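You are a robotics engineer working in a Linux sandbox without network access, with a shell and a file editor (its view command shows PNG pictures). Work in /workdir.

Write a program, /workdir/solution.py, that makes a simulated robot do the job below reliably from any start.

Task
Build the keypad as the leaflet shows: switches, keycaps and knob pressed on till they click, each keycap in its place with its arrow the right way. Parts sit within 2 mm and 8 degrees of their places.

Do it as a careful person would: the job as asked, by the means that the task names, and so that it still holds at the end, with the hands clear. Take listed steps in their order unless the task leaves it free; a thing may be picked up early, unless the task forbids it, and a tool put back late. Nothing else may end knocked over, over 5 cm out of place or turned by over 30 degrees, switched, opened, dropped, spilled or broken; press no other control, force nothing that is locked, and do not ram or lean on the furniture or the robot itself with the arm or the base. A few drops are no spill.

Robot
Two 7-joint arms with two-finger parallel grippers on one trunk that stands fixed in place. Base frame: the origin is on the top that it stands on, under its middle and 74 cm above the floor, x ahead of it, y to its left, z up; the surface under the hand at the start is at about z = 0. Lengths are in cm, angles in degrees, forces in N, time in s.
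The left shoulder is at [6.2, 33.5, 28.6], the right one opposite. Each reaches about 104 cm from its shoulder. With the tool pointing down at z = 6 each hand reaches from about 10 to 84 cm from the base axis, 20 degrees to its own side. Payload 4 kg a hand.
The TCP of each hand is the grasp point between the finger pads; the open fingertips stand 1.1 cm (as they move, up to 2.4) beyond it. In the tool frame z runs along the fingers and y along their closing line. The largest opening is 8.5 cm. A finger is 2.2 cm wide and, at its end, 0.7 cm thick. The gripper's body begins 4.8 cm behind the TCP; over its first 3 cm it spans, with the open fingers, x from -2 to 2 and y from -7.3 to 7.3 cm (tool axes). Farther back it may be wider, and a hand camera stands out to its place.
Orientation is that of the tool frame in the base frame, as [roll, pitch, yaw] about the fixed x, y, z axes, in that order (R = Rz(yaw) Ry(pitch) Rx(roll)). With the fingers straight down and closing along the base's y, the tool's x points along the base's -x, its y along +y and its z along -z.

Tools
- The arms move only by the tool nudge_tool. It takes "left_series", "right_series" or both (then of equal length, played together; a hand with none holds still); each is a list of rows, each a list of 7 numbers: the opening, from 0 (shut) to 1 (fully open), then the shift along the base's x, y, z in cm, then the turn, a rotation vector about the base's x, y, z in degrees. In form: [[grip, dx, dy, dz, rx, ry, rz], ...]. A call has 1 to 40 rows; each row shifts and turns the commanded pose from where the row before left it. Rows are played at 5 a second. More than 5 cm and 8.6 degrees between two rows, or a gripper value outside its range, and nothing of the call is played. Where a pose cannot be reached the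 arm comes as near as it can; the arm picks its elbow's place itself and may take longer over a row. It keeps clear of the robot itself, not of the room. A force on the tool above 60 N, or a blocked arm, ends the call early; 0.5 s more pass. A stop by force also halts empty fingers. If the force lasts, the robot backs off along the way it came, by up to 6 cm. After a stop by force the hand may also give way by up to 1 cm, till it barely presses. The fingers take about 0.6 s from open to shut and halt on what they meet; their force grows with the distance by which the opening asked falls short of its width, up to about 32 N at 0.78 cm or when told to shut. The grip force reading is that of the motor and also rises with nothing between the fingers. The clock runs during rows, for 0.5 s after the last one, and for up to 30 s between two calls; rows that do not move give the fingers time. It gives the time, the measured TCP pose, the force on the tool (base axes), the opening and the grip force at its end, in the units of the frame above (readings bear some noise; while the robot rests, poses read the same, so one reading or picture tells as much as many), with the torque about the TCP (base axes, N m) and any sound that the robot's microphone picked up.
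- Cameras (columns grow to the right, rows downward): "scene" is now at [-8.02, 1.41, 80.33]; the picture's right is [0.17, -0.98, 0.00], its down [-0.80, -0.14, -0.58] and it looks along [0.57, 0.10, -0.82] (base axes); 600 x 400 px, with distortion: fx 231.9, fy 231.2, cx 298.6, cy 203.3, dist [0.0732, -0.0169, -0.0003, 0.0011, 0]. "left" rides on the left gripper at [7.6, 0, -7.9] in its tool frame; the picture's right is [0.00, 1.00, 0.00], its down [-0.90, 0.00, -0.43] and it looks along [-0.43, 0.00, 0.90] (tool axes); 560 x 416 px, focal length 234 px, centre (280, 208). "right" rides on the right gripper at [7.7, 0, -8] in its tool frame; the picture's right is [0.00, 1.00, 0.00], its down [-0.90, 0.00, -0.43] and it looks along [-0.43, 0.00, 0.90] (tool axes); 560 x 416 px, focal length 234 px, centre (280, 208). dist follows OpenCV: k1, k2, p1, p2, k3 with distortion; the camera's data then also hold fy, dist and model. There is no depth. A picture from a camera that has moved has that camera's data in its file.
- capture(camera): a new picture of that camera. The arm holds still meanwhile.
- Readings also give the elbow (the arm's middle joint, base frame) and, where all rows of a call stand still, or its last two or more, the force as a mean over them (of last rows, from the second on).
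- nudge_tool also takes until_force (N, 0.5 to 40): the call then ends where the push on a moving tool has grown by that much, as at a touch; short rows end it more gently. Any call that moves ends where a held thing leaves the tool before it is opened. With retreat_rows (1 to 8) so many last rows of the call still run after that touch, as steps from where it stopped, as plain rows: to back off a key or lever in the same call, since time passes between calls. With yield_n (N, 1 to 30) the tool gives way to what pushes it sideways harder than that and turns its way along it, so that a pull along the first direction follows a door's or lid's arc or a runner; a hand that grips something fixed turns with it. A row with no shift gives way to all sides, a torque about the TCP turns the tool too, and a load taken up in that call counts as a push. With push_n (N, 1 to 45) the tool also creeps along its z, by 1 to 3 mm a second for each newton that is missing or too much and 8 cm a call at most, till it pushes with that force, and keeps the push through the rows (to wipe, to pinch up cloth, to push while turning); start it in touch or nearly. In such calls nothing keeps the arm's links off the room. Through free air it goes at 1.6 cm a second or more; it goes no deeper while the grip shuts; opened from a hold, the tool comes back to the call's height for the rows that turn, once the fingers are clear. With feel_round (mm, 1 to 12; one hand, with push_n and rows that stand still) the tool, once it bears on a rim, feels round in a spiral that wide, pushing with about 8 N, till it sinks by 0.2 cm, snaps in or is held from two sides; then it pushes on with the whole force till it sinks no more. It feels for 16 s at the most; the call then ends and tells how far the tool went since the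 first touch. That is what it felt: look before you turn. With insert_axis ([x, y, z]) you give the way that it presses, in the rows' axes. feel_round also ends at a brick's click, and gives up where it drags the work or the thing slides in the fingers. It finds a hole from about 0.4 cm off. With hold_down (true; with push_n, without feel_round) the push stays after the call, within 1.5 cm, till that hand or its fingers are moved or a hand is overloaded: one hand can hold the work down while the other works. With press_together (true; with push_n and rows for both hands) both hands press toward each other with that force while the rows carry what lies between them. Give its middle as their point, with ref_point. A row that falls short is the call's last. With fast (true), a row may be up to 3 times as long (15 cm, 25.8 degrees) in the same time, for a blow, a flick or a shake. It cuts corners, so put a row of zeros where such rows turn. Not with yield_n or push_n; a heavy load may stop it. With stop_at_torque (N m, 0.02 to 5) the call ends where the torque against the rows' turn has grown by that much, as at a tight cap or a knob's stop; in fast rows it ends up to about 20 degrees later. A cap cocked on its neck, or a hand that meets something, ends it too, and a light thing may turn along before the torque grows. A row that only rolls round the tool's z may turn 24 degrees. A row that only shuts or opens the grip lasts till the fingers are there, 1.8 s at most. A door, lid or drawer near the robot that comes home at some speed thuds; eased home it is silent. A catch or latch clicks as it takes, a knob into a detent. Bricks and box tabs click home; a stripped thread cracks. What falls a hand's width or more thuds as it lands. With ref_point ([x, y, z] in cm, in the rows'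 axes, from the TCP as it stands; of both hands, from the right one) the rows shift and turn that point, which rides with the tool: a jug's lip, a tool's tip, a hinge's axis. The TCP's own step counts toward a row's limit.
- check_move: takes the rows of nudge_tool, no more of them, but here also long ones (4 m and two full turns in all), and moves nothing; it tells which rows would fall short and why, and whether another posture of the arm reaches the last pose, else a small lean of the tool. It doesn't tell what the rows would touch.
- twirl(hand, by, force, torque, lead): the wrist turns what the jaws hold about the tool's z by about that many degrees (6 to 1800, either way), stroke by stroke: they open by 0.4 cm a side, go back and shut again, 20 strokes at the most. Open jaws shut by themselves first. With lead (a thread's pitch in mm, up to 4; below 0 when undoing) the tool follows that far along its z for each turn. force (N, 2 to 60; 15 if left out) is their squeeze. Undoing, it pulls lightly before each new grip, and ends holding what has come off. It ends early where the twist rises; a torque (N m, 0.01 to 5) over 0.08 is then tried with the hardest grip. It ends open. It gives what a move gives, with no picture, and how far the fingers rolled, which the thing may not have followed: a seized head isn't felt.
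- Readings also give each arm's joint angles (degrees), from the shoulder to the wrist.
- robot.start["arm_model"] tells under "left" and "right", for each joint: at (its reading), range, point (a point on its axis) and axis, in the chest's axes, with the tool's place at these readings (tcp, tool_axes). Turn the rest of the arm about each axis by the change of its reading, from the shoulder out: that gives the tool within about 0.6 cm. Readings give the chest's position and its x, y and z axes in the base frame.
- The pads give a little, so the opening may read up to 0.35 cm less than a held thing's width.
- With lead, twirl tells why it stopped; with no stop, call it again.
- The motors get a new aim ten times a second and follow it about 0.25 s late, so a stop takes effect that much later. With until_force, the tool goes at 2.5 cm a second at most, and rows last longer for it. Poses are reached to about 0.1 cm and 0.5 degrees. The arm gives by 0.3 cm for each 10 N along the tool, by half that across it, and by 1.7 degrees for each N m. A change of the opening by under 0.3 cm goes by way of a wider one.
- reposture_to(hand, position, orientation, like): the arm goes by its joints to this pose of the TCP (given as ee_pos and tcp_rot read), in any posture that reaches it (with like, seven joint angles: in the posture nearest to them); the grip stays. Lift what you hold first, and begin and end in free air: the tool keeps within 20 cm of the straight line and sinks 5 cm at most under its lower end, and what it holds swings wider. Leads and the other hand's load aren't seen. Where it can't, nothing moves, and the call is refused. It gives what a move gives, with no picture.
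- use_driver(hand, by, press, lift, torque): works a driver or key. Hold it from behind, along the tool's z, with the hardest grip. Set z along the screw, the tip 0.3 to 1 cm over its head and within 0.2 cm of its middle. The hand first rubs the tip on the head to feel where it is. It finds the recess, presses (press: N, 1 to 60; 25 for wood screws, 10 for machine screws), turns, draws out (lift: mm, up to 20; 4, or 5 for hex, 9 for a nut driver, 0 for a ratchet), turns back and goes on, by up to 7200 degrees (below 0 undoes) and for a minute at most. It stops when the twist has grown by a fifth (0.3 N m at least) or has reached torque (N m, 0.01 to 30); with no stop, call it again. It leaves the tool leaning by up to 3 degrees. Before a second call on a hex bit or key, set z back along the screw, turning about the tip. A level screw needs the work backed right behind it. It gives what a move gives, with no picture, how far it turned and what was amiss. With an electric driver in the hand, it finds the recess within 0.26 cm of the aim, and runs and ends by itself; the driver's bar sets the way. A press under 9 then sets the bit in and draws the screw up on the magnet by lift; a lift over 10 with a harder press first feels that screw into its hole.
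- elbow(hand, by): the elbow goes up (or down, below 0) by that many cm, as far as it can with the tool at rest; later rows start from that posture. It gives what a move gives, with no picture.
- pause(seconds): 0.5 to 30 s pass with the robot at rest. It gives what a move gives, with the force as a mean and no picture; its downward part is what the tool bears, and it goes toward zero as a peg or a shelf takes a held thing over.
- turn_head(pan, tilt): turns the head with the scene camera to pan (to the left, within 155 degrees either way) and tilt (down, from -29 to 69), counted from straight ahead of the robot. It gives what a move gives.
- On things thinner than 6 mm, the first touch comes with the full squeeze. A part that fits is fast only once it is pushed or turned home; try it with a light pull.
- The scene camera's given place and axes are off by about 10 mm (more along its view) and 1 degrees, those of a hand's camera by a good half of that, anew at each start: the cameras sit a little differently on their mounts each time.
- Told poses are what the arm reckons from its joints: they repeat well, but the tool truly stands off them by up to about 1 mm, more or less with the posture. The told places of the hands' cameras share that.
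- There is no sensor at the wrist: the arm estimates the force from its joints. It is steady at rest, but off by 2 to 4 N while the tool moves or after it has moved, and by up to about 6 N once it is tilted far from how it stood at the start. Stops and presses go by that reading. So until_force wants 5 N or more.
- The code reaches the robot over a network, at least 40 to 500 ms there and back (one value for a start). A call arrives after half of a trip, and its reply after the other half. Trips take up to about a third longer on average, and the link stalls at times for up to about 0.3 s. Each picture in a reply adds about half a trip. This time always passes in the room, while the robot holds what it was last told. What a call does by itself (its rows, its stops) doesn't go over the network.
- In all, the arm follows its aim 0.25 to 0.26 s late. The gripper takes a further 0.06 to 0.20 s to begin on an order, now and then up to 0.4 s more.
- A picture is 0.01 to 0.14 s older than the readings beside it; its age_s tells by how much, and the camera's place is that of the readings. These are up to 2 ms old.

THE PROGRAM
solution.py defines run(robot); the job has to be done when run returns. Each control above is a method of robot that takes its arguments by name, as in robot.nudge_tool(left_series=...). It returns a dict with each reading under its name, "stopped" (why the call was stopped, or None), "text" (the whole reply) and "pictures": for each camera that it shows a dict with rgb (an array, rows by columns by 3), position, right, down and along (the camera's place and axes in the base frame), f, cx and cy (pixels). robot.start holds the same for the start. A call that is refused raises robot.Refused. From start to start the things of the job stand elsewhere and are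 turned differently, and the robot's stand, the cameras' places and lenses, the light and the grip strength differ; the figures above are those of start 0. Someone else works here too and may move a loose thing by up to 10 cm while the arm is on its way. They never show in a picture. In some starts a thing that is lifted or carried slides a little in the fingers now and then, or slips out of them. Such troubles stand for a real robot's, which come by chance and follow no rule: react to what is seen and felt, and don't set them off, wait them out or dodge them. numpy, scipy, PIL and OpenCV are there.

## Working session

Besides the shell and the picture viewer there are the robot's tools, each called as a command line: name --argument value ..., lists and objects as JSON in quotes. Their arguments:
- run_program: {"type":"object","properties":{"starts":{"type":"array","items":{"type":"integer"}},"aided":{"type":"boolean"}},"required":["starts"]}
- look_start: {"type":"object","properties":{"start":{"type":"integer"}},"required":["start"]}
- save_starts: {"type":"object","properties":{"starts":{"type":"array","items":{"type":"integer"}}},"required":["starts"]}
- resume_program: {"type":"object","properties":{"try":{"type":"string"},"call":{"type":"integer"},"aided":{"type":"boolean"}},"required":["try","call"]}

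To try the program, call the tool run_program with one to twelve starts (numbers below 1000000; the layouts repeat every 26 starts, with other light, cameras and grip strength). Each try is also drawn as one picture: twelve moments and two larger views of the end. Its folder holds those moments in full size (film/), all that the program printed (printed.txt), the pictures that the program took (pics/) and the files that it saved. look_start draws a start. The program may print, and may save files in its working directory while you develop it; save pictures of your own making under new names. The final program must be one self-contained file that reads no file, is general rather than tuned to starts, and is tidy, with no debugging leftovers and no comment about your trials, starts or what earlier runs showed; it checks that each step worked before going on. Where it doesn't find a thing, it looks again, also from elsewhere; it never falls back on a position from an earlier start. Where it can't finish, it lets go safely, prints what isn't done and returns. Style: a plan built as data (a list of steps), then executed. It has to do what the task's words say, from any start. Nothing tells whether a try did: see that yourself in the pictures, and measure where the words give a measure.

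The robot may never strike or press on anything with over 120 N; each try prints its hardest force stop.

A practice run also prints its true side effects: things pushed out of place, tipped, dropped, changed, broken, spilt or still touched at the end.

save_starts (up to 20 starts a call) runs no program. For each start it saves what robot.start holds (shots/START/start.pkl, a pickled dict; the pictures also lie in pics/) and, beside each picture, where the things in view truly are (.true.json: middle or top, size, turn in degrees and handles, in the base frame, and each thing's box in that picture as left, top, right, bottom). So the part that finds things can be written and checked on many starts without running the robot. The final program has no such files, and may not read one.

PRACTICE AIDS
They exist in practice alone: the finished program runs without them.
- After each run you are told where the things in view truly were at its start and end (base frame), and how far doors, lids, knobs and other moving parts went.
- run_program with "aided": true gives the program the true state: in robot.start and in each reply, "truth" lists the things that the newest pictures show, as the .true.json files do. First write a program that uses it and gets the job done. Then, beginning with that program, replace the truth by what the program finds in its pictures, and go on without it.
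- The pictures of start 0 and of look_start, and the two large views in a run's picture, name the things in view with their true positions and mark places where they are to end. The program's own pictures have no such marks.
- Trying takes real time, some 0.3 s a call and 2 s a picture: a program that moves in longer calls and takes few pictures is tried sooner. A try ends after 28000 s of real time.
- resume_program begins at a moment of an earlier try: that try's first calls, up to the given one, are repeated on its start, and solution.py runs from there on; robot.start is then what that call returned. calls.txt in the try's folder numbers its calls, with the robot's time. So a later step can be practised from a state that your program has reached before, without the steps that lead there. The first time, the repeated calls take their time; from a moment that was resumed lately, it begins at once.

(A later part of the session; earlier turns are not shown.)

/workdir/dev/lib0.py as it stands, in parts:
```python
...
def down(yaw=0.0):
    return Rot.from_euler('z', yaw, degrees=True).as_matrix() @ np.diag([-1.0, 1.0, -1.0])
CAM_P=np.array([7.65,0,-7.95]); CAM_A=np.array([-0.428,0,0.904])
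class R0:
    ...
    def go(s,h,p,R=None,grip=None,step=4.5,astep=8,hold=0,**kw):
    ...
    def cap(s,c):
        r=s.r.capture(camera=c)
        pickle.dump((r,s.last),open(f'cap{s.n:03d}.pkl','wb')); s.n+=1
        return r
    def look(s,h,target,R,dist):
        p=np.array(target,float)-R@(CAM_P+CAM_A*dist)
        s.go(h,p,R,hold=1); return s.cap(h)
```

View /workdir/dev/g.png

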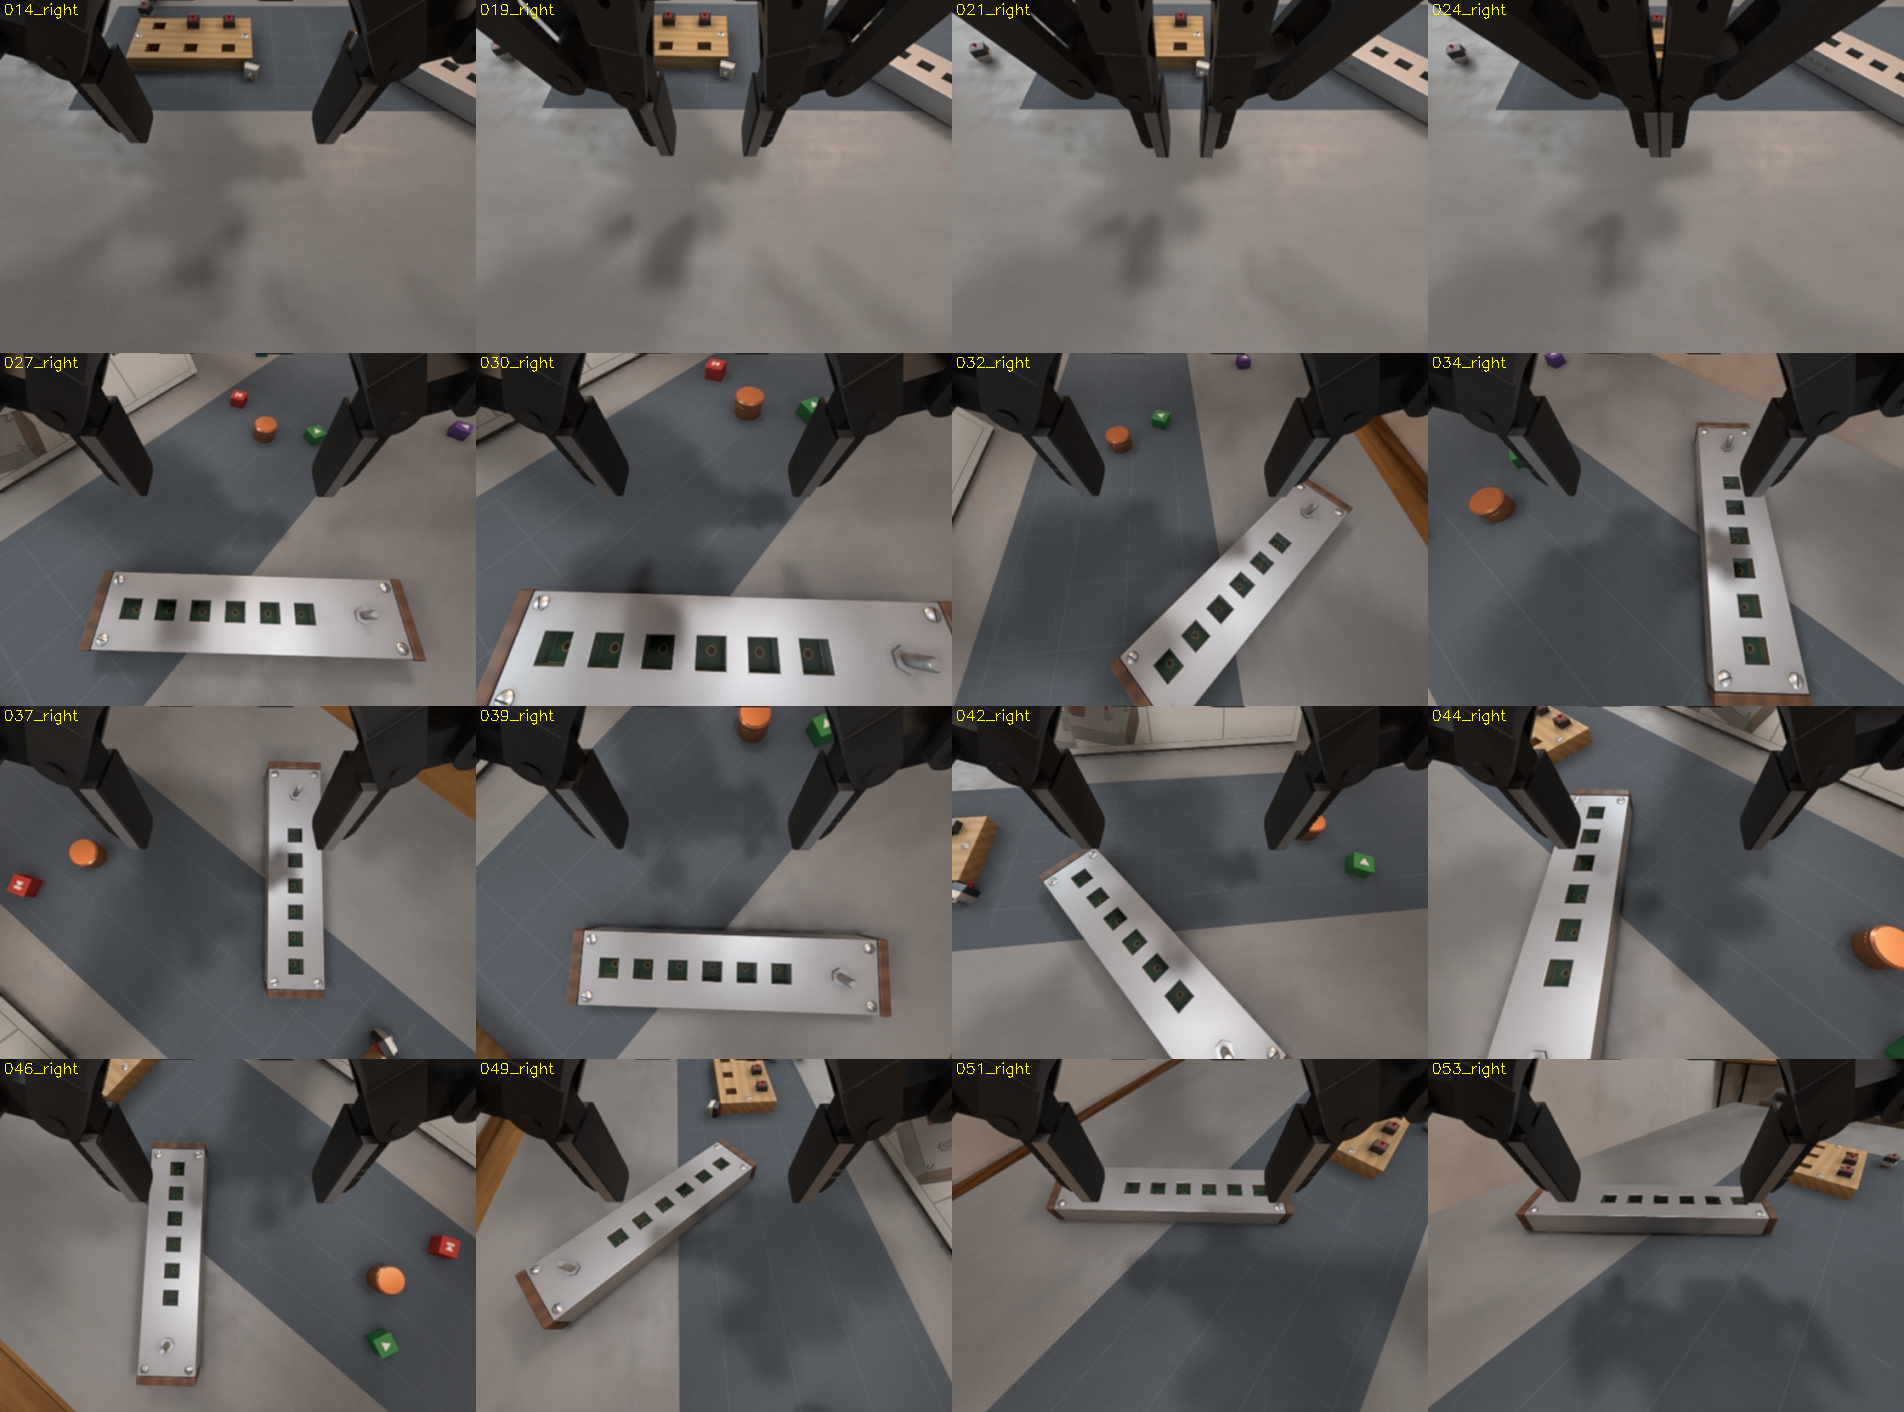

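```bash
cd /workdir; cat > dev/geo0.py <<'E'
import pickle,glob,numpy as np,cv2
from scipy.spatial.transform import Rotation as Rot
from scipy.ndimage import map_coordinates
from scipy.optimize import least_squares
np.set_printoptions(precision=4,suppress=True,linewidth=160)
def T(p,R):
    M=np.eye(4);M[:3,:3]=R;M[:3,3]=p;return M
def camT(p):
    R=np.array([p['right'],p['down'],p['along']]).T
    return T(p['position'],Rot.from_matrix(R).as_matrix())
def toolT(l,h): return T(l[h+'_ee_pos'],Rot.from_euler('xyz',l[h+'_tcp_rot'],degrees=True).as_matrix())
def twist(v): return T(v[:3],Rot.from_rotvec(v[3:6],degrees=True).as_matrix())
def proj(C,P,f=233.6,cx=280,cy=208):
    Q=(P-C[:3,3])@C[:3,:3]
    return np.stack([f*Q[...,0]/Q[...,2]+cx-.5,f*Q[...,1]/Q[...,2]+cy-.5],-1)
if __name__=='__main__':
    for h in ('left','right'):
        L=[]
        for s in range(26):
            d=pickle.load(open(f'shots/{s}/start.pkl','rb'))
            M=np.linalg.inv(toolT(d,h))@camT(d['pictures'][h]); L.append(np.r_[M[:3,3],M[:3,2],M[:3,0]])
        print(h,np.mean(L,0),np.std(L,0))
    L=[]
    for f in sorted(glob.glob('runs/005_start22/cap*.pkl')):
        r,l=pickle.load(open(f,'rb'))
        M=np.linalg.inv(toolT(l,'right'))@camT(r['pictures']['right']); print(np.r_[M[:3,3],M[:3,2],M[:3,0]])
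E
python3 dev/geo0.py
cat > dev/ba0.py <<'E'
import sys; sys.path.insert(0,'dev')
from geo0 import *
V=[]
for f in sorted(glob.glob('runs/005_start22/cap*.pkl'))[5:]:
    r,l=pickle.load(open(f,'rb')); p=r['pictures']['right']; V.append((camT(p),p['rgb']))
# hole centroids
def holes(rgb):
    g=cv2.cvtColor(rgb,cv2.COLOR_RGB2GRAY)
    bg=cv2.morphologyEx(g,cv2.MORPH_CLOSE,np.ones((55,55),np.uint8))
    m=(g<0.5*bg).astype(np.uint8); m=cv2.morphologyEx(m,cv2.MORPH_CLOSE,np.ones((3,3),np.uint8))
    n,lab,st,ce=cv2.connectedComponentsWithStats(m)
    return np.array([ce[i] for i in range(1,n) if 60<st[i,4]<2500])
H=[holes(v[1]) for v in V]
def model(x):
    cx,cy,yaw,z,x0,pitch=x[:6]
    P=np.array([[x0+pitch*i,0,z] for i in range(6)])
    return P@Rot.from_euler('z',yaw,degrees=True).as_matrix().T+[cx,cy,0]
x=np.array([53.9,-1.4,39,2.2,-8.6,2.5,0,0,0,0,0,0])
def res(x):
    out=[]
    for (C,_),h in zip(V,H):
        uv=proj(C@twist(x[6:]),model(x))
        d=uv[:,None]-h[None]; j=np.linalg.norm(d,axis=2).argmin(1); out.append(d[np.arange(6),j].ravel())
    return np.r_[np.concatenate(out),(x[0]-53.9)*3,(x[1]+1.4)*3]
s=least_squares(res,x,loss='soft_l1');s=least_squares(res,s.x,loss='cauchy',f_scale=.5);print(s.x,np.median(abs(s.fun)))
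np.save('dev/ba0.npy',s.x)
E
python3 dev/ba0.py
```

```text
left [ 7.6843 -0.0056 -8.0095 -0.4302  0.0002  0.9027  0.      1.     -0.0002] [0.0727 0.0797 0.0243 0.0009 0.0009 0.0004 0.0011 0.     0.0009]
right [ 7.6896 -0.0013 -8.043  -0.4301  0.0003  0.9028 -0.      1.     -0.0003] [0.0178 0.0133 0.0196 0.0009 0.0009 0.0004 0.0011 0.     0.0009]
[ 7.686  -0.0019 -8.0535 -0.4295  0.0008  0.9031 -0.0009  1.     -0.0013]
[ 7.686   0.0081 -8.0534 -0.4295  0.0007  0.903  -0.001   1.     -0.0013]
[ 7.6782  0.0077 -8.0734 -0.4288  0.0004  0.9034 -0.0013  1.     -0.001 ]
[ 7.6682 -0.0019 -8.0633 -0.4284  0.0001  0.9036 -0.0014  1.     -0.0008]
[ 7.6678 -0.0018 -8.0803 -0.4287  0.0003  0.9034 -0.0013  1.     -0.001 ]
[ 7.6888 -0.003  -8.0405 -0.4295 -0.0014  0.9031 -0.0003  1.      0.0014]
[ 7.6873  0.0279 -8.0601 -0.4295 -0.0014  0.9031 -0.0016  1.      0.0007]
[ 7.6878 -0.0115 -8.0634 -0.4304 -0.0011  0.9026 -0.0014  1.      0.0005]
[ 7.7272 -0.0026 -8.05   -0.431  -0.0001  0.9024 -0.0004  1.     -0.0001]
[ 7.6915 -0.003  -8.0445 -0.43   -0.      0.9028 -0.0013  1.     -0.0006]
[ 7.6982 -0.0036 -8.0555 -0.4292 -0.0008  0.9032 -0.0023  1.     -0.0002]
[ 7.6635  0.037  -8.0435 -0.4287 -0.0011  0.9034 -0.0029  1.     -0.0002]
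[ 7.6951 -0.0065 -8.0634 -0.4297  0.0008  0.903  -0.0017  1.     -0.0017]
[ 7.7083  0.0009 -8.0135 -0.4309  0.0016  0.9024 -0.0016  1.     -0.0025]
[ 7.662   0.0092 -8.0468 -0.4302  0.0002  0.9027 -0.002   1.     -0.0011]
[ 7.7398 -0.0084 -8.06   -0.4312  0.0001  0.9023 -0.0016  1.     -0.0009]
[ 7.6672 -0.0003 -8.0398 -0.4318 -0.0004  0.902  -0.0013  1.     -0.0002]
[53.8673 -1.3588 38.9989  2.2    -8.6496  2.4918 -0.3227  0.6341  1.2238  0.129   0.0242 -0.4363] 0.13284299569109237
```

```bash
cd /workdir; cat dev/lib0.py > solution.py; cat >> solution.py <<'E'
def Ry(a): return Rot.from_euler('y',a,degrees=True).as_matrix()
def run(robot):
    b=R0(robot)
    b.last=robot.pause(seconds=0.5)
    def side(h,c,yaw,back=4.0,tilt=-35,z=2.6):
        R=down(yaw)@Ry(tilt); d=np.array([np.cos(np.radians(yaw)),np.sin(np.radians(yaw)),0])
        p=np.array([c[0],c[1],0])-d*back-R@CAM_P; p[2]=z
        b.go(h,p+[0,0,5],R); b.go(h,p,R,hold=2); b.cap(h); b.go(h,p+[0,0,5],R)
    b.go('right',[50,-10,14],down(230))
    b.look('right',[42.6,-25,1.5],down(180),15)
    b.look('right',[42.6,-25,1.5],down(240),15)
    side('right',[46.9,-18.2],249,z=3.6)
    side('right',[46.9,-18.2],200,z=4.6)
    side('right',[46.9,-18.2],159,z=3.6)
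    b.look('right',[42.6,-25,1.5],down(110),15)
    b.go('right',[46,-40,12],down(150))
    for y in (162,207,252,297): side('right',[44.5,-43.2],y)
    side('right',[44.5,-43.2],297,back=7,tilt=-40,z=2.3)
    side('right',[44.5,-43.2],297,back=1.2,tilt=-20,z=2.0)
E
```

```text
(no output)
```

resume_program --try "runs/005_start22" --call 44 --aided true

```text
start 22: the program ran to its end; ended at 111 s after 45 calls; force stops 0; side effects: none; picture: runs/006_start22/film.png
truly, at the start (base frame, cm): keypad case middle [49.0, 2.2, 1.9], turned 40.0 degrees; key switch middle [35.5, -31.9, 1.0], turned 166.0 degrees; blue keycap middle [32.2, 40.4, 0.6], turned 92.0 degrees; key switch middle [30.8, -32.0, 1.0], turned 98.0 degrees; green keycap middle [47.2, 19.7, 0.6], turned 155.0 degrees; key switch middle [46.9, -18.2, 0.8], turned -111.0 degrees; orange keycap middle [41.4, 48.5, 0.6], turned 175.0 degrees; key switch middle [44.5, -43.2, 1.0], turned 117.0 degrees; purple keycap middle [60.7, 32.7, 0.6], turned 96.0 degrees; key switch middle [40.1, -25.0, 1.8], turned 90.0 degrees; teal keycap middle [29.5, 31.9, 0.6], turned -46.0 degrees; key switch middle [40.1, -20.8, 1.8], turned 90.0 degrees; red keycap middle [35.4, 19.0, 0.6], turned -159.0 degrees; copper knob middle [42.1, 16.1, 0.9], turned 3.0 degrees; leaflet middle [16.8, -1.0, 13.3], turned 91.0 degrees
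truly, at the end (base frame, cm): keypad case middle [53.9, -1.4, 1.9], turned 39.0 degrees; key switch middle [35.5, -31.9, 1.0], turned 166.0 degrees; blue keycap middle [32.2, 40.4, 0.6], turned 92.0 degrees; key switch middle [30.8, -32.0, 1.0], turned 98.0 degrees; green keycap middle [47.2, 19.7, 0.6], turned 155.0 degrees; key switch middle [46.9, -18.2, 0.8], turned -111.0 degrees; orange keycap middle [41.4, 48.5, 0.6], turned 175.0 degrees; key switch middle [44.5, -43.2, 1.0], turned 117.0 degrees; purple keycap middle [60.7, 32.7, 0.6], turned 96.0 degrees; key switch middle [40.1, -25.0, 1.8], turned 90.0 degrees; teal keycap middle [29.5, 31.9, 0.6], turned -46.0 degrees; key switch middle [40.1, -20.8, 1.8], turned 90.0 degrees; red keycap middle [35.4, 19.0, 0.6], turned -159.0 degrees; copper knob middle [42.1, 16.1, 0.9], turned 3.0 degrees; water bottle middle [39.5, -66.0, 11.7], turned 0.0 degrees; desk lamp middle [51.5, -77.7, 23.8], turned -25.0 degrees
2, 7.6] [-179.8, 34.6, -18.0] F [1.9, -3.0, 0.3] op 8.53 0.1 q [-6.2, 47.2, 15.4, 94.5, -10.5, 74.8, 8.2] stop None
go t 87.0 [37.99, -41.11, 2.6] [-180.0, 35.1, -18.2] F [1.5, 0.0, -0.4] op 8.53 0.1 q [-6.8, 53.1, 14.5, 94.3, -11.6, 69.7, 8.7] stop None
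go t 88.3 [38.02, -41.19, 7.58] [180.0, 34.9, -17.7] F [2.8, -1.3, 1.0] op 8.53 0.1 q [-6.4, 47.5, 15.1, 94.0, -10.0, 75.2, 8.1] stop None
go t 90.1 [38.53, -46.21, 7.58] [-179.7, 35.4, 26.9] F [-0.5, -0.8, -0.1] op 8.53 0.0 q [0.6, 45.8, 10.8, 98.0, 12.9, 66.9, 27.6] stop None
go t 91.8 [38.32, -46.32, 2.57] [179.7, 34.8, 27.0] F [1.5, -1.8, 0.6] op 8.53 0.1 q [1.3, 50.9, 11.9, 99.6, 12.1, 59.5, 26.7] stop None
go t 93.0 [38.38, -46.3, 7.62] [179.8, 34.8, 27.0] F [1.8, 0.1, -0.4] op 8.53 0.0 q [1.4, 45.1, 12.0, 99.1, 12.6, 65.6, 28.2] stop None
go t 94.9 [42.52, -49.65, 7.57] [-179.6, 35.1, 72.2] F [0.2, -0.3, 1.9] op 8.53 0.0 q [7.2, 40.6, 10.2, 111.5, 38.2, 46.7, 42.2] stop None
go t 96.3 [42.34, -49.72, 2.62] [179.7, 35.0, 71.6] F [1.3, -1.3, 0.3] op 8.53 0.1 q [8.4, 47.1, 12.0, 112.9, 40.8, 39.4, 36.3] stop None
go t 97.5 [42.42, -49.67, 7.69] [180.0, 35.0, 71.9] F [0.8, -1.1, 1.1] op 8.53 0.1 q [7.1, 40.1, 10.1, 112.1, 38.6, 46.3, 41.6] stop None
go t 99.5 [47.53, -49.35, 7.51] [-179.7, 34.9, 117.5] F [0.2, 0.0, -0.2] op 8.53 0.1 q [19.1, 37.4, 27.7, 128.4, 89.8, 14.0, 30.8] stop None
go t 101.1 [47.59, -49.34, 2.56] [179.8, 35.2, 117.0] F [-0.2, -0.4, 0.9] op 8.53 0.0 q [10.8, 44.4, 16.0, 128.8, 113.0, 21.8, 4.7] stop None
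go t 102.5 [47.68, -49.27, 7.64] [179.8, 35.2, 116.6] F [0.3, -0.9, -0.8] op 8.53 0.0 q [20.2, 37.6, 28.7, 128.2, 88.6, 13.7, 30.9] stop None
go t 103.5 [46.25, -46.7, 7.33] [-179.8, 39.9, 117.2] F [1.2, -0.6, -0.4] op 8.53 0.0 q [23.1, 38.8, 21.5, 132.1, 97.7, 24.3, 14.2] stop None
go t 105.0 [46.32, -46.73, 2.16] [-179.7, 39.9, 117.2] F [0.5, -1.2, 0.5] op 8.53 0.1 q [16.6, 47.3, 12.9, 131.7, 111.0, 30.4, -2.4] stop None
go t 106.3 [46.19, -46.69, 7.37] [179.7, 40.0, 116.9] F [0.4, 0.0, -0.1] op 8.53 0.1 q [20.0, 38.1, 17.4, 132.5, 98.8, 26.9, 13.3] stop None
go t 108.3 [48.58, -50.97, 7.06] [-180.0, 20.1, 116.9] F [-0.2, -2.1, -0.3] op 8.53 0.1 q [-18.5, 34.2, -7.8, 116.8, 52.4, 25.2, 82.2] stop None
go t 109.7 [48.43, -51.02, 1.98] [180.0, 20.1, 117.0] F [0.2, -1.5, 0.0] op 8.53 0.0 q [-11.3, 40.7, 2.3, 118.6, 61.7, 15.6, 70.7] stop None
go t 111.0 [48.4, -50.93, 6.99] [179.9, 20.1, 117.0] F [0.5, -1.7, 0.4] op 8.53 0.1 q [-18.5, 34.1, -7.8, 117.2, 53.2, 24.9, 81.4] stop None
```

```bash
cd /workdir; cat > dev/virt.py <<'E'
import sys; sys.path.insert(0,'dev')
from geo0 import *
def virt(C,rgb,c,half=1.5,N=450,gain=1.0,grid=True):
    """virtual upright camera aimed at c; scale so that +-half cm at c fills the picture"""
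    c=np.array(c,float); z=c-C[:3,3]; z/=np.linalg.norm(z); x=np.cross(z,[0,0,1.]); x/=np.linalg.norm(x); y=np.cross(z,x)
    t=(np.arange(N)+.5)/N*2*half-half
    P=c+t[None,:,None]*x+t[:,None,None]*y
    uv=proj(C,P).astype(np.float32)
    im=cv2.remap(rgb[:,:,::-1],uv[...,0],uv[...,1],cv2.INTER_CUBIC)
    im=(255*(im/255.)**(1/gain)).astype(np.uint8)
    def pv(Q):
        d=Q-C[:3,3]; s=((c-C[:3,3])@z)/(d@z); q=C[:3,3]+d*s[...,None]-c
        return np.stack([q@x,q@y],-1)/half*N/2+N/2-.5
    return im,pv
if __name__=='__main__':
    x=np.load('dev/ba0.npy'); D=twist(x[6:])
    ims=[]
    for i,f in enumerate(sorted(glob.glob('runs/006_start22/cap*.pkl'))):
        r,l=pickle.load(open(f,'rb')); p=r['pictures']['right']; C=camT(p)@D
        c=[46.9,-18.2,.8] if i<6 else [44.5,-43.2,1]
        ims.append(virt(C,p['rgb'],c,gain=1.5)[0])
    cv2.imwrite('dev/g.png',np.vstack([np.hstack(ims[i:i+4]) for i in (0,4,8)]))
E
python3 dev/virt.py
```

```text
(no output)
```

View /workdir/dev/g.png

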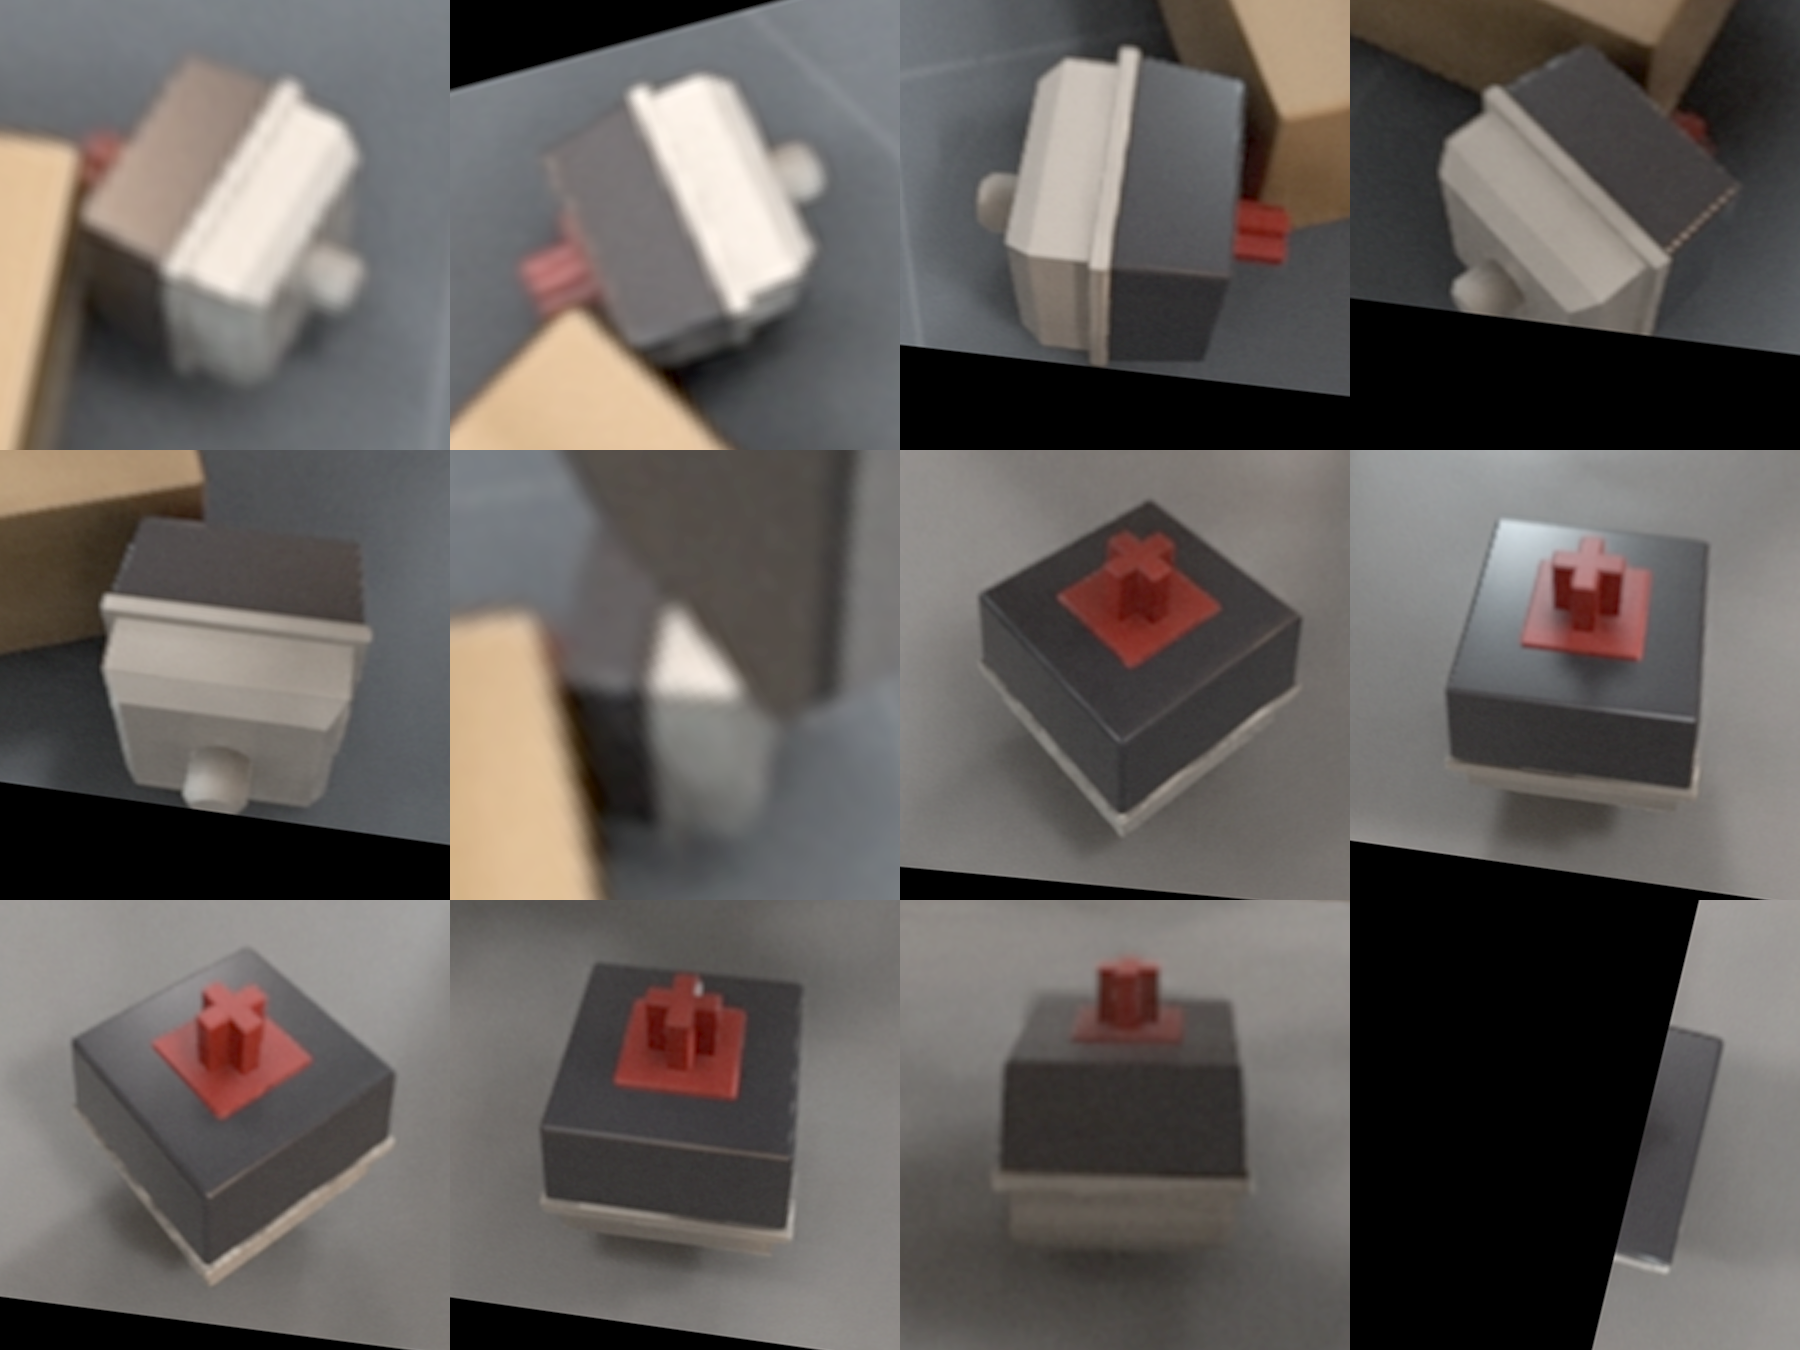

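```bash
cd /workdir
cat dev/lib0.py > solution.py; cat >> solution.py <<'E'
def Ry(a): return Rot.from_euler('y',a,degrees=True).as_matrix()
def Rz(a): return Rot.from_euler('z',a,degrees=True).as_matrix()
class R1(R0):
    cmd={}
    def pose(s,h):
        return s.cmd.get(h) or R0.pose(s,h)
    def go(s,h,p,R=None,**kw):
        if R is None: R=s.pose(h)[1]
        r=R0.go(s,h,p,R,**kw)
        extra={k:v for k,v in r.items() if k not in BASE}
        if extra: print('    ',extra)
        s.cmd[h]=None if (r['stopped'] or 'push_n' in kw or any('reach' in k for k in r)) else (np.array(p,float),R)
        return r
    def show(s,h,tag=''):
        l=s.last
        print(tag,l['t'],l[h+'_ee_pos'],l[h+'_tcp_rot'],'F',l[h+'_contact_force'],'op',l[h+'_opening'],l[h+'_grasp_force'],l['stopped'] or '')
BASE=['stopped','text','t','truth','pictures','chest position','chest axes','head pan, tilt']+[h+k for h in('left','right') for k in ['_ee_pos','_tcp_rot','_contact_force','_wrist_torque','_opening','_grasp_force','_joint angles','_elbow'," joints allow a turn about the tool's z of"]]
def case(x,y,z): return np.array([53.867,-1.359,0])+Rz(39)@[x,y,z]
def truth(r,near):
    print('   truth',[(x['name'],x['centre'],x['yaw'],x['tilt'],x['foot_top_z']) for x in r['truth'] if np.linalg.norm(np.array(x['centre'][:2])-near[:2])<2])
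E
cp solution.py dev/lib1.py; cat >> solution.py <<'E'
def run(robot):
    b=R1(robot); h='right'
    b.last=robot.pause(seconds=0.5)
    b.go(h,[50,-10,14],down(230))
    for g in (0,0.18,0.35,0.6,1):
        b.go(h,[55,-25,3.2],down(219),grip=g,hold=3)
        b.go(h,[55,-25,0.5],step=0.1,until_force=6)
    b.go(h,[55,-25,8],grip=0.4)
    b.go(h,[44.5,-43.2,7],down(207),hold=2); b.cap(h)
    b.go(h,[44.5,-43.2,3.35],hold=2); b.cap(h)
    b.go(h,[44.5,-43.2,3.35],grip=0,hold=4); b.cap(h)
    b.go(h,[44.5,-43.2,8]); truth(b.cap(h),np.array([44.5,-43.2]))
    b.go(h,case(-8.65,0,8),down(219))
    b.go(h,case(-8.65,0,5.8),hold=2); b.cap(h)
    for z in np.arange(5.4,4.0,-0.1):
        b.go(h,case(-8.65,0,z),hold=2)
    truth(b.cap(h),case(-8.65,0,0))
    b.go(h,case(-8.65,0,4.7)); b.go(h,case(-8.65,0,4.7),grip=.4,hold=2)
    b.go(h,case(-8.65,0,8));truth(b.cap(h),case(-8.65,0,0))
    def side(h,c,yaw,back=4.0,tilt=-35,z=2.6):
        R=down(yaw)@Ry(tilt); d=np.array([np.cos(np.radians(yaw)),np.sin(np.radians(yaw)),0])
        p=np.array([c[0],c[1],0])-d*back-R@CAM_P; p[2]=z
        b.go(h,p+[0,0,5],R,grip=1); b.go(h,p,R,hold=2); b.cap(h); b.go(h,p+[0,0,5],R)
    b.go('left',[30,60,35])
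    side(h,case(8,0,0),129,z=5)
    side(h,[47.2,19.7],110,z=3.2)
    side(h,[47.2,19.7],65,back=6,z=3.2)
    side(h,[42.1,16.1],65,back=6,z=3.2)
    b.look(h,[44,18,1],down(90),13)
E
```

```text
(no output)
```

resume_program --try "runs/005_start22" --call 44 --aided true

```text
start 22: the program ran to its end; ended at 147 s after 63 calls; force stops 0; side effects: none; picture: runs/007_start22/film.png
truly, at the start (base frame, cm): keypad case middle [49.0, 2.2, 1.9], turned 40.0 degrees; key switch middle [35.5, -31.9, 1.0], turned 166.0 degrees; blue keycap middle [32.2, 40.4, 0.6], turned 92.0 degrees; key switch middle [30.8, -32.0, 1.0], turned 98.0 degrees; green keycap middle [47.2, 19.7, 0.6], turned 155.0 degrees; key switch middle [46.9, -18.2, 0.8], turned -111.0 degrees; orange keycap middle [41.4, 48.5, 0.6], turned 175.0 degrees; key switch middle [44.5, -43.2, 1.0], turned 117.0 degrees; purple keycap middle [60.7, 32.7, 0.6], turned 96.0 degrees; key switch middle [40.1, -25.0, 1.8], turned 90.0 degrees; teal keycap middle [29.5, 31.9, 0.6], turned -46.0 degrees; key switch middle [40.1, -20.8, 1.8], turned 90.0 degrees; red keycap middle [35.4, 19.0, 0.6], turned -159.0 degrees; copper knob middle [42.1, 16.1, 0.9], turned 3.0 degrees; leaflet middle [16.8, -1.0, 13.3], turned 91.0 degrees
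truly, at the end (base frame, cm): keypad case middle [53.9, -1.4, 1.9], turned 39.0 degrees; blue keycap middle [32.2, 40.4, 0.6], turned 92.0 degrees; green keycap middle [47.2, 19.7, 0.6], turned 155.0 degrees; orange keycap middle [41.4, 48.5, 0.6], turned 175.0 degrees; key switch middle [47.1, -6.8, 2.4], turned 129.0 degrees; purple keycap middle [60.7, 32.7, 0.6], turned 96.0 degrees; teal keycap middle [29.5, 31.9, 0.6], turned -46.0 degrees; red keycap middle [35.4, 19.0, 0.6], turned -159.0 degrees; copper knob middle [42.1, 16.1, 0.9], turned 3.0 degrees; leaflet middle [16.8, -1.0, 13.3], turned 91.0 degrees
.93, 4.69] [-179.7, 0.1, 39.1] F [-3.9, -5.0, 11.8] op 1.55 31.9 
     {'left_mean force': [0.6, 0.28, -0.5], 'right_mean force': [-3.98, -5.21, 11.8]}
go 119.0 [47.01, -6.93, 4.69] [-179.7, 0.1, 39.1] F [-4.5, -5.7, 13.8] op 1.55 31.9 
     {'left_mean force': [0.86, 0.35, -0.64], 'right_mean force': [-4.68, -5.77, 13.77]}
go 120.2 [47.01, -6.93, 4.69] [-179.7, 0.0, 39.1] F [-5.2, -6.0, 15.5] op 1.55 32.6 
     {'left_mean force': [0.73, 0.61, -0.2], 'right_mean force': [-5.27, -6.11, 15.65]}
   truth [('key switch', [47.1, -6.8, 2.4], 129.0, 0, [1.4, 3.4])]
go 121.3 [47.01, -6.93, 4.69] [-179.7, 0.1, 39.1] F [-1.6, -3.4, 1.9] op 1.55 31.4 
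go 123.1 [47.11, -6.8, 4.69] [-179.7, 0.1, 39.1] F [0.9, -1.5, 0.3] op 3.46 0.1 
     {'left_mean force': [0.7, -0.42, 0.08], 'right_mean force': [0.17, -2.15, 0.68]}
go 123.9 [47.07, -6.9, 7.98] [-179.7, 0.0, 39.1] F [1.8, -0.6, -0.1] op 3.46 0.1 
   truth [('key switch', [47.1, -6.8, 2.4], 129.0, 0, [1.4, 3.4])]
go 125.9 [29.99, 60.03, 34.96] [-179.9, 0.1, -179.9] F [1.3, 0.0, 0.3] op 8.53 0.0 
go 129.0 [55.82, 9.0, 10.01] [179.9, 34.7, -51.2] F [3.3, -0.9, -1.0] op 8.53 0.0 
go 130.4 [55.71, 8.98, 5.01] [-180.0, 34.8, -51.0] F [2.1, -1.6, 0.0] op 8.53 0.0 
     {'left_mean force': [0.64, -1.05, -0.14], 'right_mean force': [2.51, -1.3, -0.22]}
go 131.6 [55.73, 8.95, 10.04] [-180.0, 34.7, -51.0] F [4.0, -0.7, -0.7] op 8.53 0.1 
go 133.4 [44.76, 26.15, 8.2] [-180.0, 34.9, -70.1] F [1.5, -3.1, -0.3] op 8.53 0.0 
go 134.8 [44.85, 26.11, 3.17] [-180.0, 35.0, -70.1] F [2.6, -0.5, -0.2] op 8.53 0.0 
     {'left_mean force': [0.9, -0.65, -0.05], 'right_mean force': [2.64, -0.76, -0.46]}
go 136.1 [44.79, 26.16, 8.19] [180.0, 34.9, -70.1] F [2.8, -2.1, -1.5] op 8.53 0.1 
go 137.9 [49.21, 24.03, 8.17] [-179.7, 35.0, -114.9] F [1.4, -1.9, -1.5] op 8.53 0.0 
go 139.4 [49.21, 24.12, 3.23] [-179.6, 35.0, -114.7] F [2.5, -0.9, -1.1] op 8.53 0.1 
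     {'left_mean force': [1.0, 0.55, 0.84], 'right_mean force': [2.47, -1.05, -1.2]}
go 140.6 [49.17, 24.11, 8.19] [-179.6, 35.0, -114.7] F [0.9, -0.8, -0.5] op 8.53 0.0 
go 141.8 [44.06, 20.48, 8.22] [-179.5, 35.1, -114.7] F [1.6, -0.9, 0.2] op 8.53 0.1 
go 143.3 [44.11, 20.48, 3.23] [-179.6, 35.1, -114.7] F [1.8, -0.6, -0.5] op 8.53 0.0 
     {'left_mean force': [0.76, -1.08, -0.63], 'right_mean force': [1.84, -0.7, -0.11]}
go 144.5 [44.14, 20.53, 8.28] [-179.7, 35.1, -114.7] F [2.9, -1.9, 0.7] op 8.53 0.1 
go 146.7 [44.01, 20.15, 4.77] [-179.8, 0.0, -89.7] F [1.0, -2.6, 0.1] op 8.53 0.2
```

```bash
cd /workdir; head -72 $(ls -d runs/* | tail -1)/printed.txt | cut -c1-260
```

```text
go 60.8 [49.97, -10.06, 14.09] [180.0, -0.2, 50.1] F [1.4, 0.2, 1.3] op 8.53 0.0 
go 63.0 [54.94, -25.05, 3.18] [179.9, 0.0, 39.2] F [2.3, -1.3, 0.5] op 0.0 25.5 
     {'left_mean force': [1.37, -0.09, -0.12], 'right_mean force': [2.13, -1.53, 0.33]}
go 66.4 [54.93, -25.05, 2.36] [179.9, 0.0, 39.2] F [0.6, -0.8, 1.4] op 0.0 26.2 stopped in row 13 (right hand): the force on the tool changed by as much as was asked; the commanded pose now lies on the row's line, as far along as the tool got
     {'stopped in row 13 (right hand)': "the force on the tool changed by as much as was asked; the commanded pose now lies on the row's line, as far along as the tool got"}
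go 67.8 [55.0, -24.94, 3.19] [179.9, 0.0, 39.2] F [2.6, -1.5, 0.9] op 1.48 0.0 
     {'left_mean force': [1.77, 0.23, -0.14], 'right_mean force': [2.48, -1.57, 1.01]}
go 70.9 [55.01, -24.94, 2.42] [179.9, 0.0, 39.2] F [2.5, -0.5, 0.2] op 1.48 0.0 stopped in row 12 (right hand): the force on the tool changed by as much as was asked; the commanded pose now lies on the row's line, as far along as the tool got
     {'stopped in row 12 (right hand)': "the force on the tool changed by as much as was asked; the commanded pose now lies on the row's line, as far along as the tool got"}
go 72.3 [55.04, -25.06, 3.2] [179.9, 0.0, 38.7] F [2.1, -1.1, -0.8] op 2.99 0.1 
     {'left_mean force': [1.99, 0.38, -0.7], 'right_mean force': [2.15, -1.21, -0.86]}
go 75.4 [55.02, -25.03, 2.36] [180.0, 0.0, 38.7] F [2.7, -3.5, 0.4] op 2.99 0.5 stopped in row 12 (right hand): the force on the tool changed by as much as was asked; the commanded pose now lies on the row's line, as far along as the tool got
     {'stopped in row 12 (right hand)': "the force on the tool changed by as much as was asked; the commanded pose now lies on the row's line, as far along as the tool got"}
go 77.0 [54.99, -25.05, 3.15] [-180.0, 0.0, 39.2] F [1.0, -0.5, -0.1] op 5.08 0.0 
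     {'left_mean force': [1.26, 0.65, -0.09], 'right_mean force': [1.3, -0.73, -0.04]}
go 80.8 [55.02, -25.03, 2.08] [-180.0, 0.0, 39.2] F [-0.3, 0.0, -1.3] op 5.08 0.1 stopped in row 16 (right hand): the force on the tool changed by as much as was asked; the commanded pose now lies on the row's line, as far along as the tool got
     {'stopped in row 16 (right hand)': "the force on the tool changed by as much as was asked; the commanded pose now lies on the row's line, as far along as the tool got"}
go 82.2 [54.96, -24.93, 3.18] [180.0, 0.1, 38.7] F [0.0, -1.5, -0.8] op 8.5 0.1 
     {'left_mean force': [0.92, -0.1, -0.75], 'right_mean force': [0.06, -1.5, -0.6]}
go 88.0 [55.0, -24.96, 1.1] [180.0, 0.1, 38.7] F [-0.5, 0.8, 0.4] op 8.53 0.3 stopped in row 26 (right hand): the force on the tool changed by as much as was asked; the commanded pose now lies on the row's line, as far along as the tool got
     {'stopped in row 26 (right hand)': "the force on the tool changed by as much as was asked; the commanded pose now lies on the row's line, as far along as the tool got"}
go 89.0 [54.97, -25.1, 7.97] [-179.9, 0.2, 38.7] F [1.5, -2.3, 0.3] op 3.46 0.0 
go 91.1 [44.45, -43.23, 6.95] [-179.9, 0.1, 27.4] F [0.6, -0.6, -0.1] op 3.46 0.1 
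     {'left_mean force': [1.1, 0.12, -0.13], 'right_mean force': [0.13, -1.18, 0.35]}
go 92.5 [44.39, -43.25, 3.31] [-179.8, 0.1, 27.4] F [0.2, -0.8, 0.3] op 3.46 0.1 
     {'left_mean force': [1.45, -0.04, -0.47], 'right_mean force': [0.53, -0.89, -0.55]}
go 94.8 [44.4, -43.25, 3.32] [-179.9, 0.1, 27.4] F [0.3, -0.7, 0.3] op 1.55 32.0 
     {'left_mean force': [1.31, -0.43, -0.47], 'right_mean force': [0.18, -0.6, 0.31]}
go 96.0 [44.46, -43.2, 8.06] [-179.9, 0.0, 27.4] F [2.1, -1.7, -0.6] op 1.55 31.9 
   truth [('key switch', [44.6, -43.2, 5.7], 117.0, 0, [4.7, 6.7])]
go 99.5 [47.07, -6.96, 8.0] [-179.7, -0.2, 39.1] F [2.0, -1.3, 0.2] op 1.55 32.2 
go 101.5 [47.06, -6.9, 5.78] [-179.7, -0.2, 39.1] F [2.2, -1.4, 0.8] op 1.55 31.8 
     {'left_mean force': [0.38, -0.38, 0.5], 'right_mean force': [1.64, -1.96, 0.81]}
go 102.9 [47.05, -6.89, 5.36] [-179.7, -0.2, 39.1] F [1.4, -1.7, 0.2] op 1.55 31.9 
     {'left_mean force': [0.56, 0.16, 0.62], 'right_mean force': [1.36, -1.5, 0.29]}
go 104.1 [47.08, -6.86, 5.25] [-179.7, -0.2, 39.1] F [1.3, -1.9, 0.2] op 1.55 31.6 
     {'left_mean force': [0.27, -0.26, 0.18], 'right_mean force': [1.61, -1.71, 0.23]}
go 105.4 [47.08, -6.87, 5.15] [-179.7, -0.1, 39.1] F [2.0, -2.6, 0.8] op 1.55 31.3 
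     {'left_mean force': [-0.18, -0.36, 0.13], 'right_mean force': [1.84, -2.53, 0.74]}
go 106.6 [47.05, -6.87, 5.08] [-179.7, -0.1, 39.1] F [1.1, -2.7, 1.3] op 1.55 31.6 
     {'left_mean force': [-0.14, -0.41, -0.05], 'right_mean force': [1.25, -2.56, 1.45]}
go 107.8 [47.04, -6.89, 4.95] [-179.7, -0.1, 39.1] F [1.1, -2.9, 1.2] op 1.55 31.3 
     {'left_mean force': [0.06, -0.2, 0.4], 'right_mean force': [1.12, -2.96, 1.5]}
go 109.1 [47.05, -6.89, 4.8] [-179.7, 0.1, 39.1] F [-0.8, -4.2, 1.6] op 1.55 31.6 
     {'left_mean force': [0.56, 0.1, 0.45], 'right_mean force': [-0.75, -4.19, 1.47]}
go 110.3 [47.06, -6.91, 4.79] [-179.6, 0.0, 39.2] F [-1.6, -3.5, 3.3] op 1.55 32.1 
     {'left_mean force': [0.92, 0.04, -0.17], 'right_mean force': [-1.41, -3.55, 2.94]}
go 111.5 [47.07, -6.92, 4.79] [-179.6, 0.0, 39.1] F [-1.6, -3.4, 3.1] op 1.55 31.8 
     {'left_mean force': [0.79, -0.21, -0.21], 'right_mean force': [-1.5, -3.51, 3.25]}
go 112.8 [47.0, -6.93, 4.7] [-179.7, 0.1, 39.1] F [-1.1, -3.8, 3.6] op 1.55 31.9 
     {'left_mean force': [0.59, 0.09, 0.38], 'right_mean force': [-1.16, -3.87, 3.53], 'heard': 'snap'}
go 114.0 [47.01, -6.93, 4.7] [-179.7, 0.1, 39.1] F [-2.2, -4.0, 5.3] op 1.55 32.1 
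     {'left_mean force': [0.57, -0.01, 0.0], 'right_mean force': [-2.31, -4.07, 5.52]}
go 115.3 [47.01, -6.93, 4.7] [-179.7, 0.1, 39.1] F [-2.8, -4.7, 7.7] op 1.55 32.6 
     {'left_mean force': [0.84, -0.26, 0.51], 'right_mean force': [-2.9, -4.53, 7.58]}
go 116.5 [47.01, -6.93, 4.7] [-179.7, 0.1, 39.1] F [-3.3, -5.0, 9.0] op 1.55 31.4 
     {'left_mean force': [0.67, 0.02, 0.11], 'right_mean force': [-3.46, -4.91, 9.51]}
go 117.7 [47.01, -6.93, 4.69] [-179.7, 0.1, 39.1] F [-3.9, -5.0, 11.8] op 1.55 31.9 
     {'left_mean force': [0.6, 0.28, -0.5], 'right_mean force': [-3.98, -5.21, 11.8]}
go 119.0 [47.01, -6.93, 4.69] [-179.7, 0.1, 39.1] F [-4.5, -5.7, 13.8] op 1.55 31.9 
     {'left_mean force': [0.86, 0.35, -0.64], 'right_mean force': [-4.68, -5.77, 13.77]}
go 120.2 [47.01, -6.93, 4.69] [-179.7, 0.0, 39.1] F [-5.2, -6.0, 15.5] op 1.55 32.6 
     {'left_mean force': [0.73, 0.61, -0.2], 'right_mean force': [-5.27, -6.11, 15.65]}
   truth [('key switch', [47.1, -6.8, 2.4], 129.0, 0, [1.4, 3.4])]
go 121.3 [47.01, -6.93, 4.69] [-179.7, 0.1, 39.1] F [-1.6, -3.4, 1.9] op 1.55 31.4 
go 123.1 [47.11, -6.8, 4.69] [-179.7, 0.1, 39.1] F [0.9, -1.5, 0.3] op 3.46 0.1 
     {'left_mean force': [0.7, -0.42, 0.08], 'right_mean force': [0.17, -2.15, 0.68]}
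go 123.9 [47.07, -6.9, 7.98] [-179.7, 0.0, 39.1] F [1.8, -0.6, -0.1] op 3.46 0.1 
   truth [('key switch', [47.1, -6.8, 2.4], 129.0, 0, [1.4, 3.4])]
go 125.9 [29.99, 60.03, 34.96] [-179.9, 0.1, -179.9] F [1.3, 0.0, 0.3] op 8.53 0.0 
go 129.0 [55.82, 9.0, 10.01] [179.9, 34.7, -51.2] F [3.3, -0.9, -1.0] op 8.53 0.0 
go 130.4 [55.71, 8.98, 5.01] [-180.0, 34.8, -51.0] F [2.1, -1.6, 0.0] op 8.53 0.0 
```

```bash
cd /workdir; cat > dev/v2.py <<'E'
import sys; sys.path.insert(0,'dev')
from virt import *
x=np.load('dev/ba0.npy'); D=twist(x[6:])
def case(x,y,z): return np.array([53.867,-1.359,0])+Rot.from_euler('z',39,degrees=True).as_matrix()@[x,y,z]
ims=[]
cs=[[44.5,-43.2,1]]*3+[[44.5,-43.2,5.7],case(-8.65,0,3),case(-8.65,0,2.5),case(-8.65,0,2.5),case(8,0,2.8),[47.2,19.7,.6],[47.2,19.7,.6],[42.1,16.1,.9],[42.1,16.1,.9]]
for c,f in zip(cs,sorted(glob.glob('runs/007_start22/cap*.pkl'))):
    r,l=pickle.load(open(f,'rb')); p=r['pictures']['right']; C=camT(p)@D
    ims.append(virt(C,p['rgb'],c,half=2.25,gain=1.4)[0])
cv2.imwrite('dev/g.png',np.vstack([np.hstack(ims[i:i+4]) for i in (0,4,8)]))
E
python3 dev/v2.py
```

```text
(no output)
```

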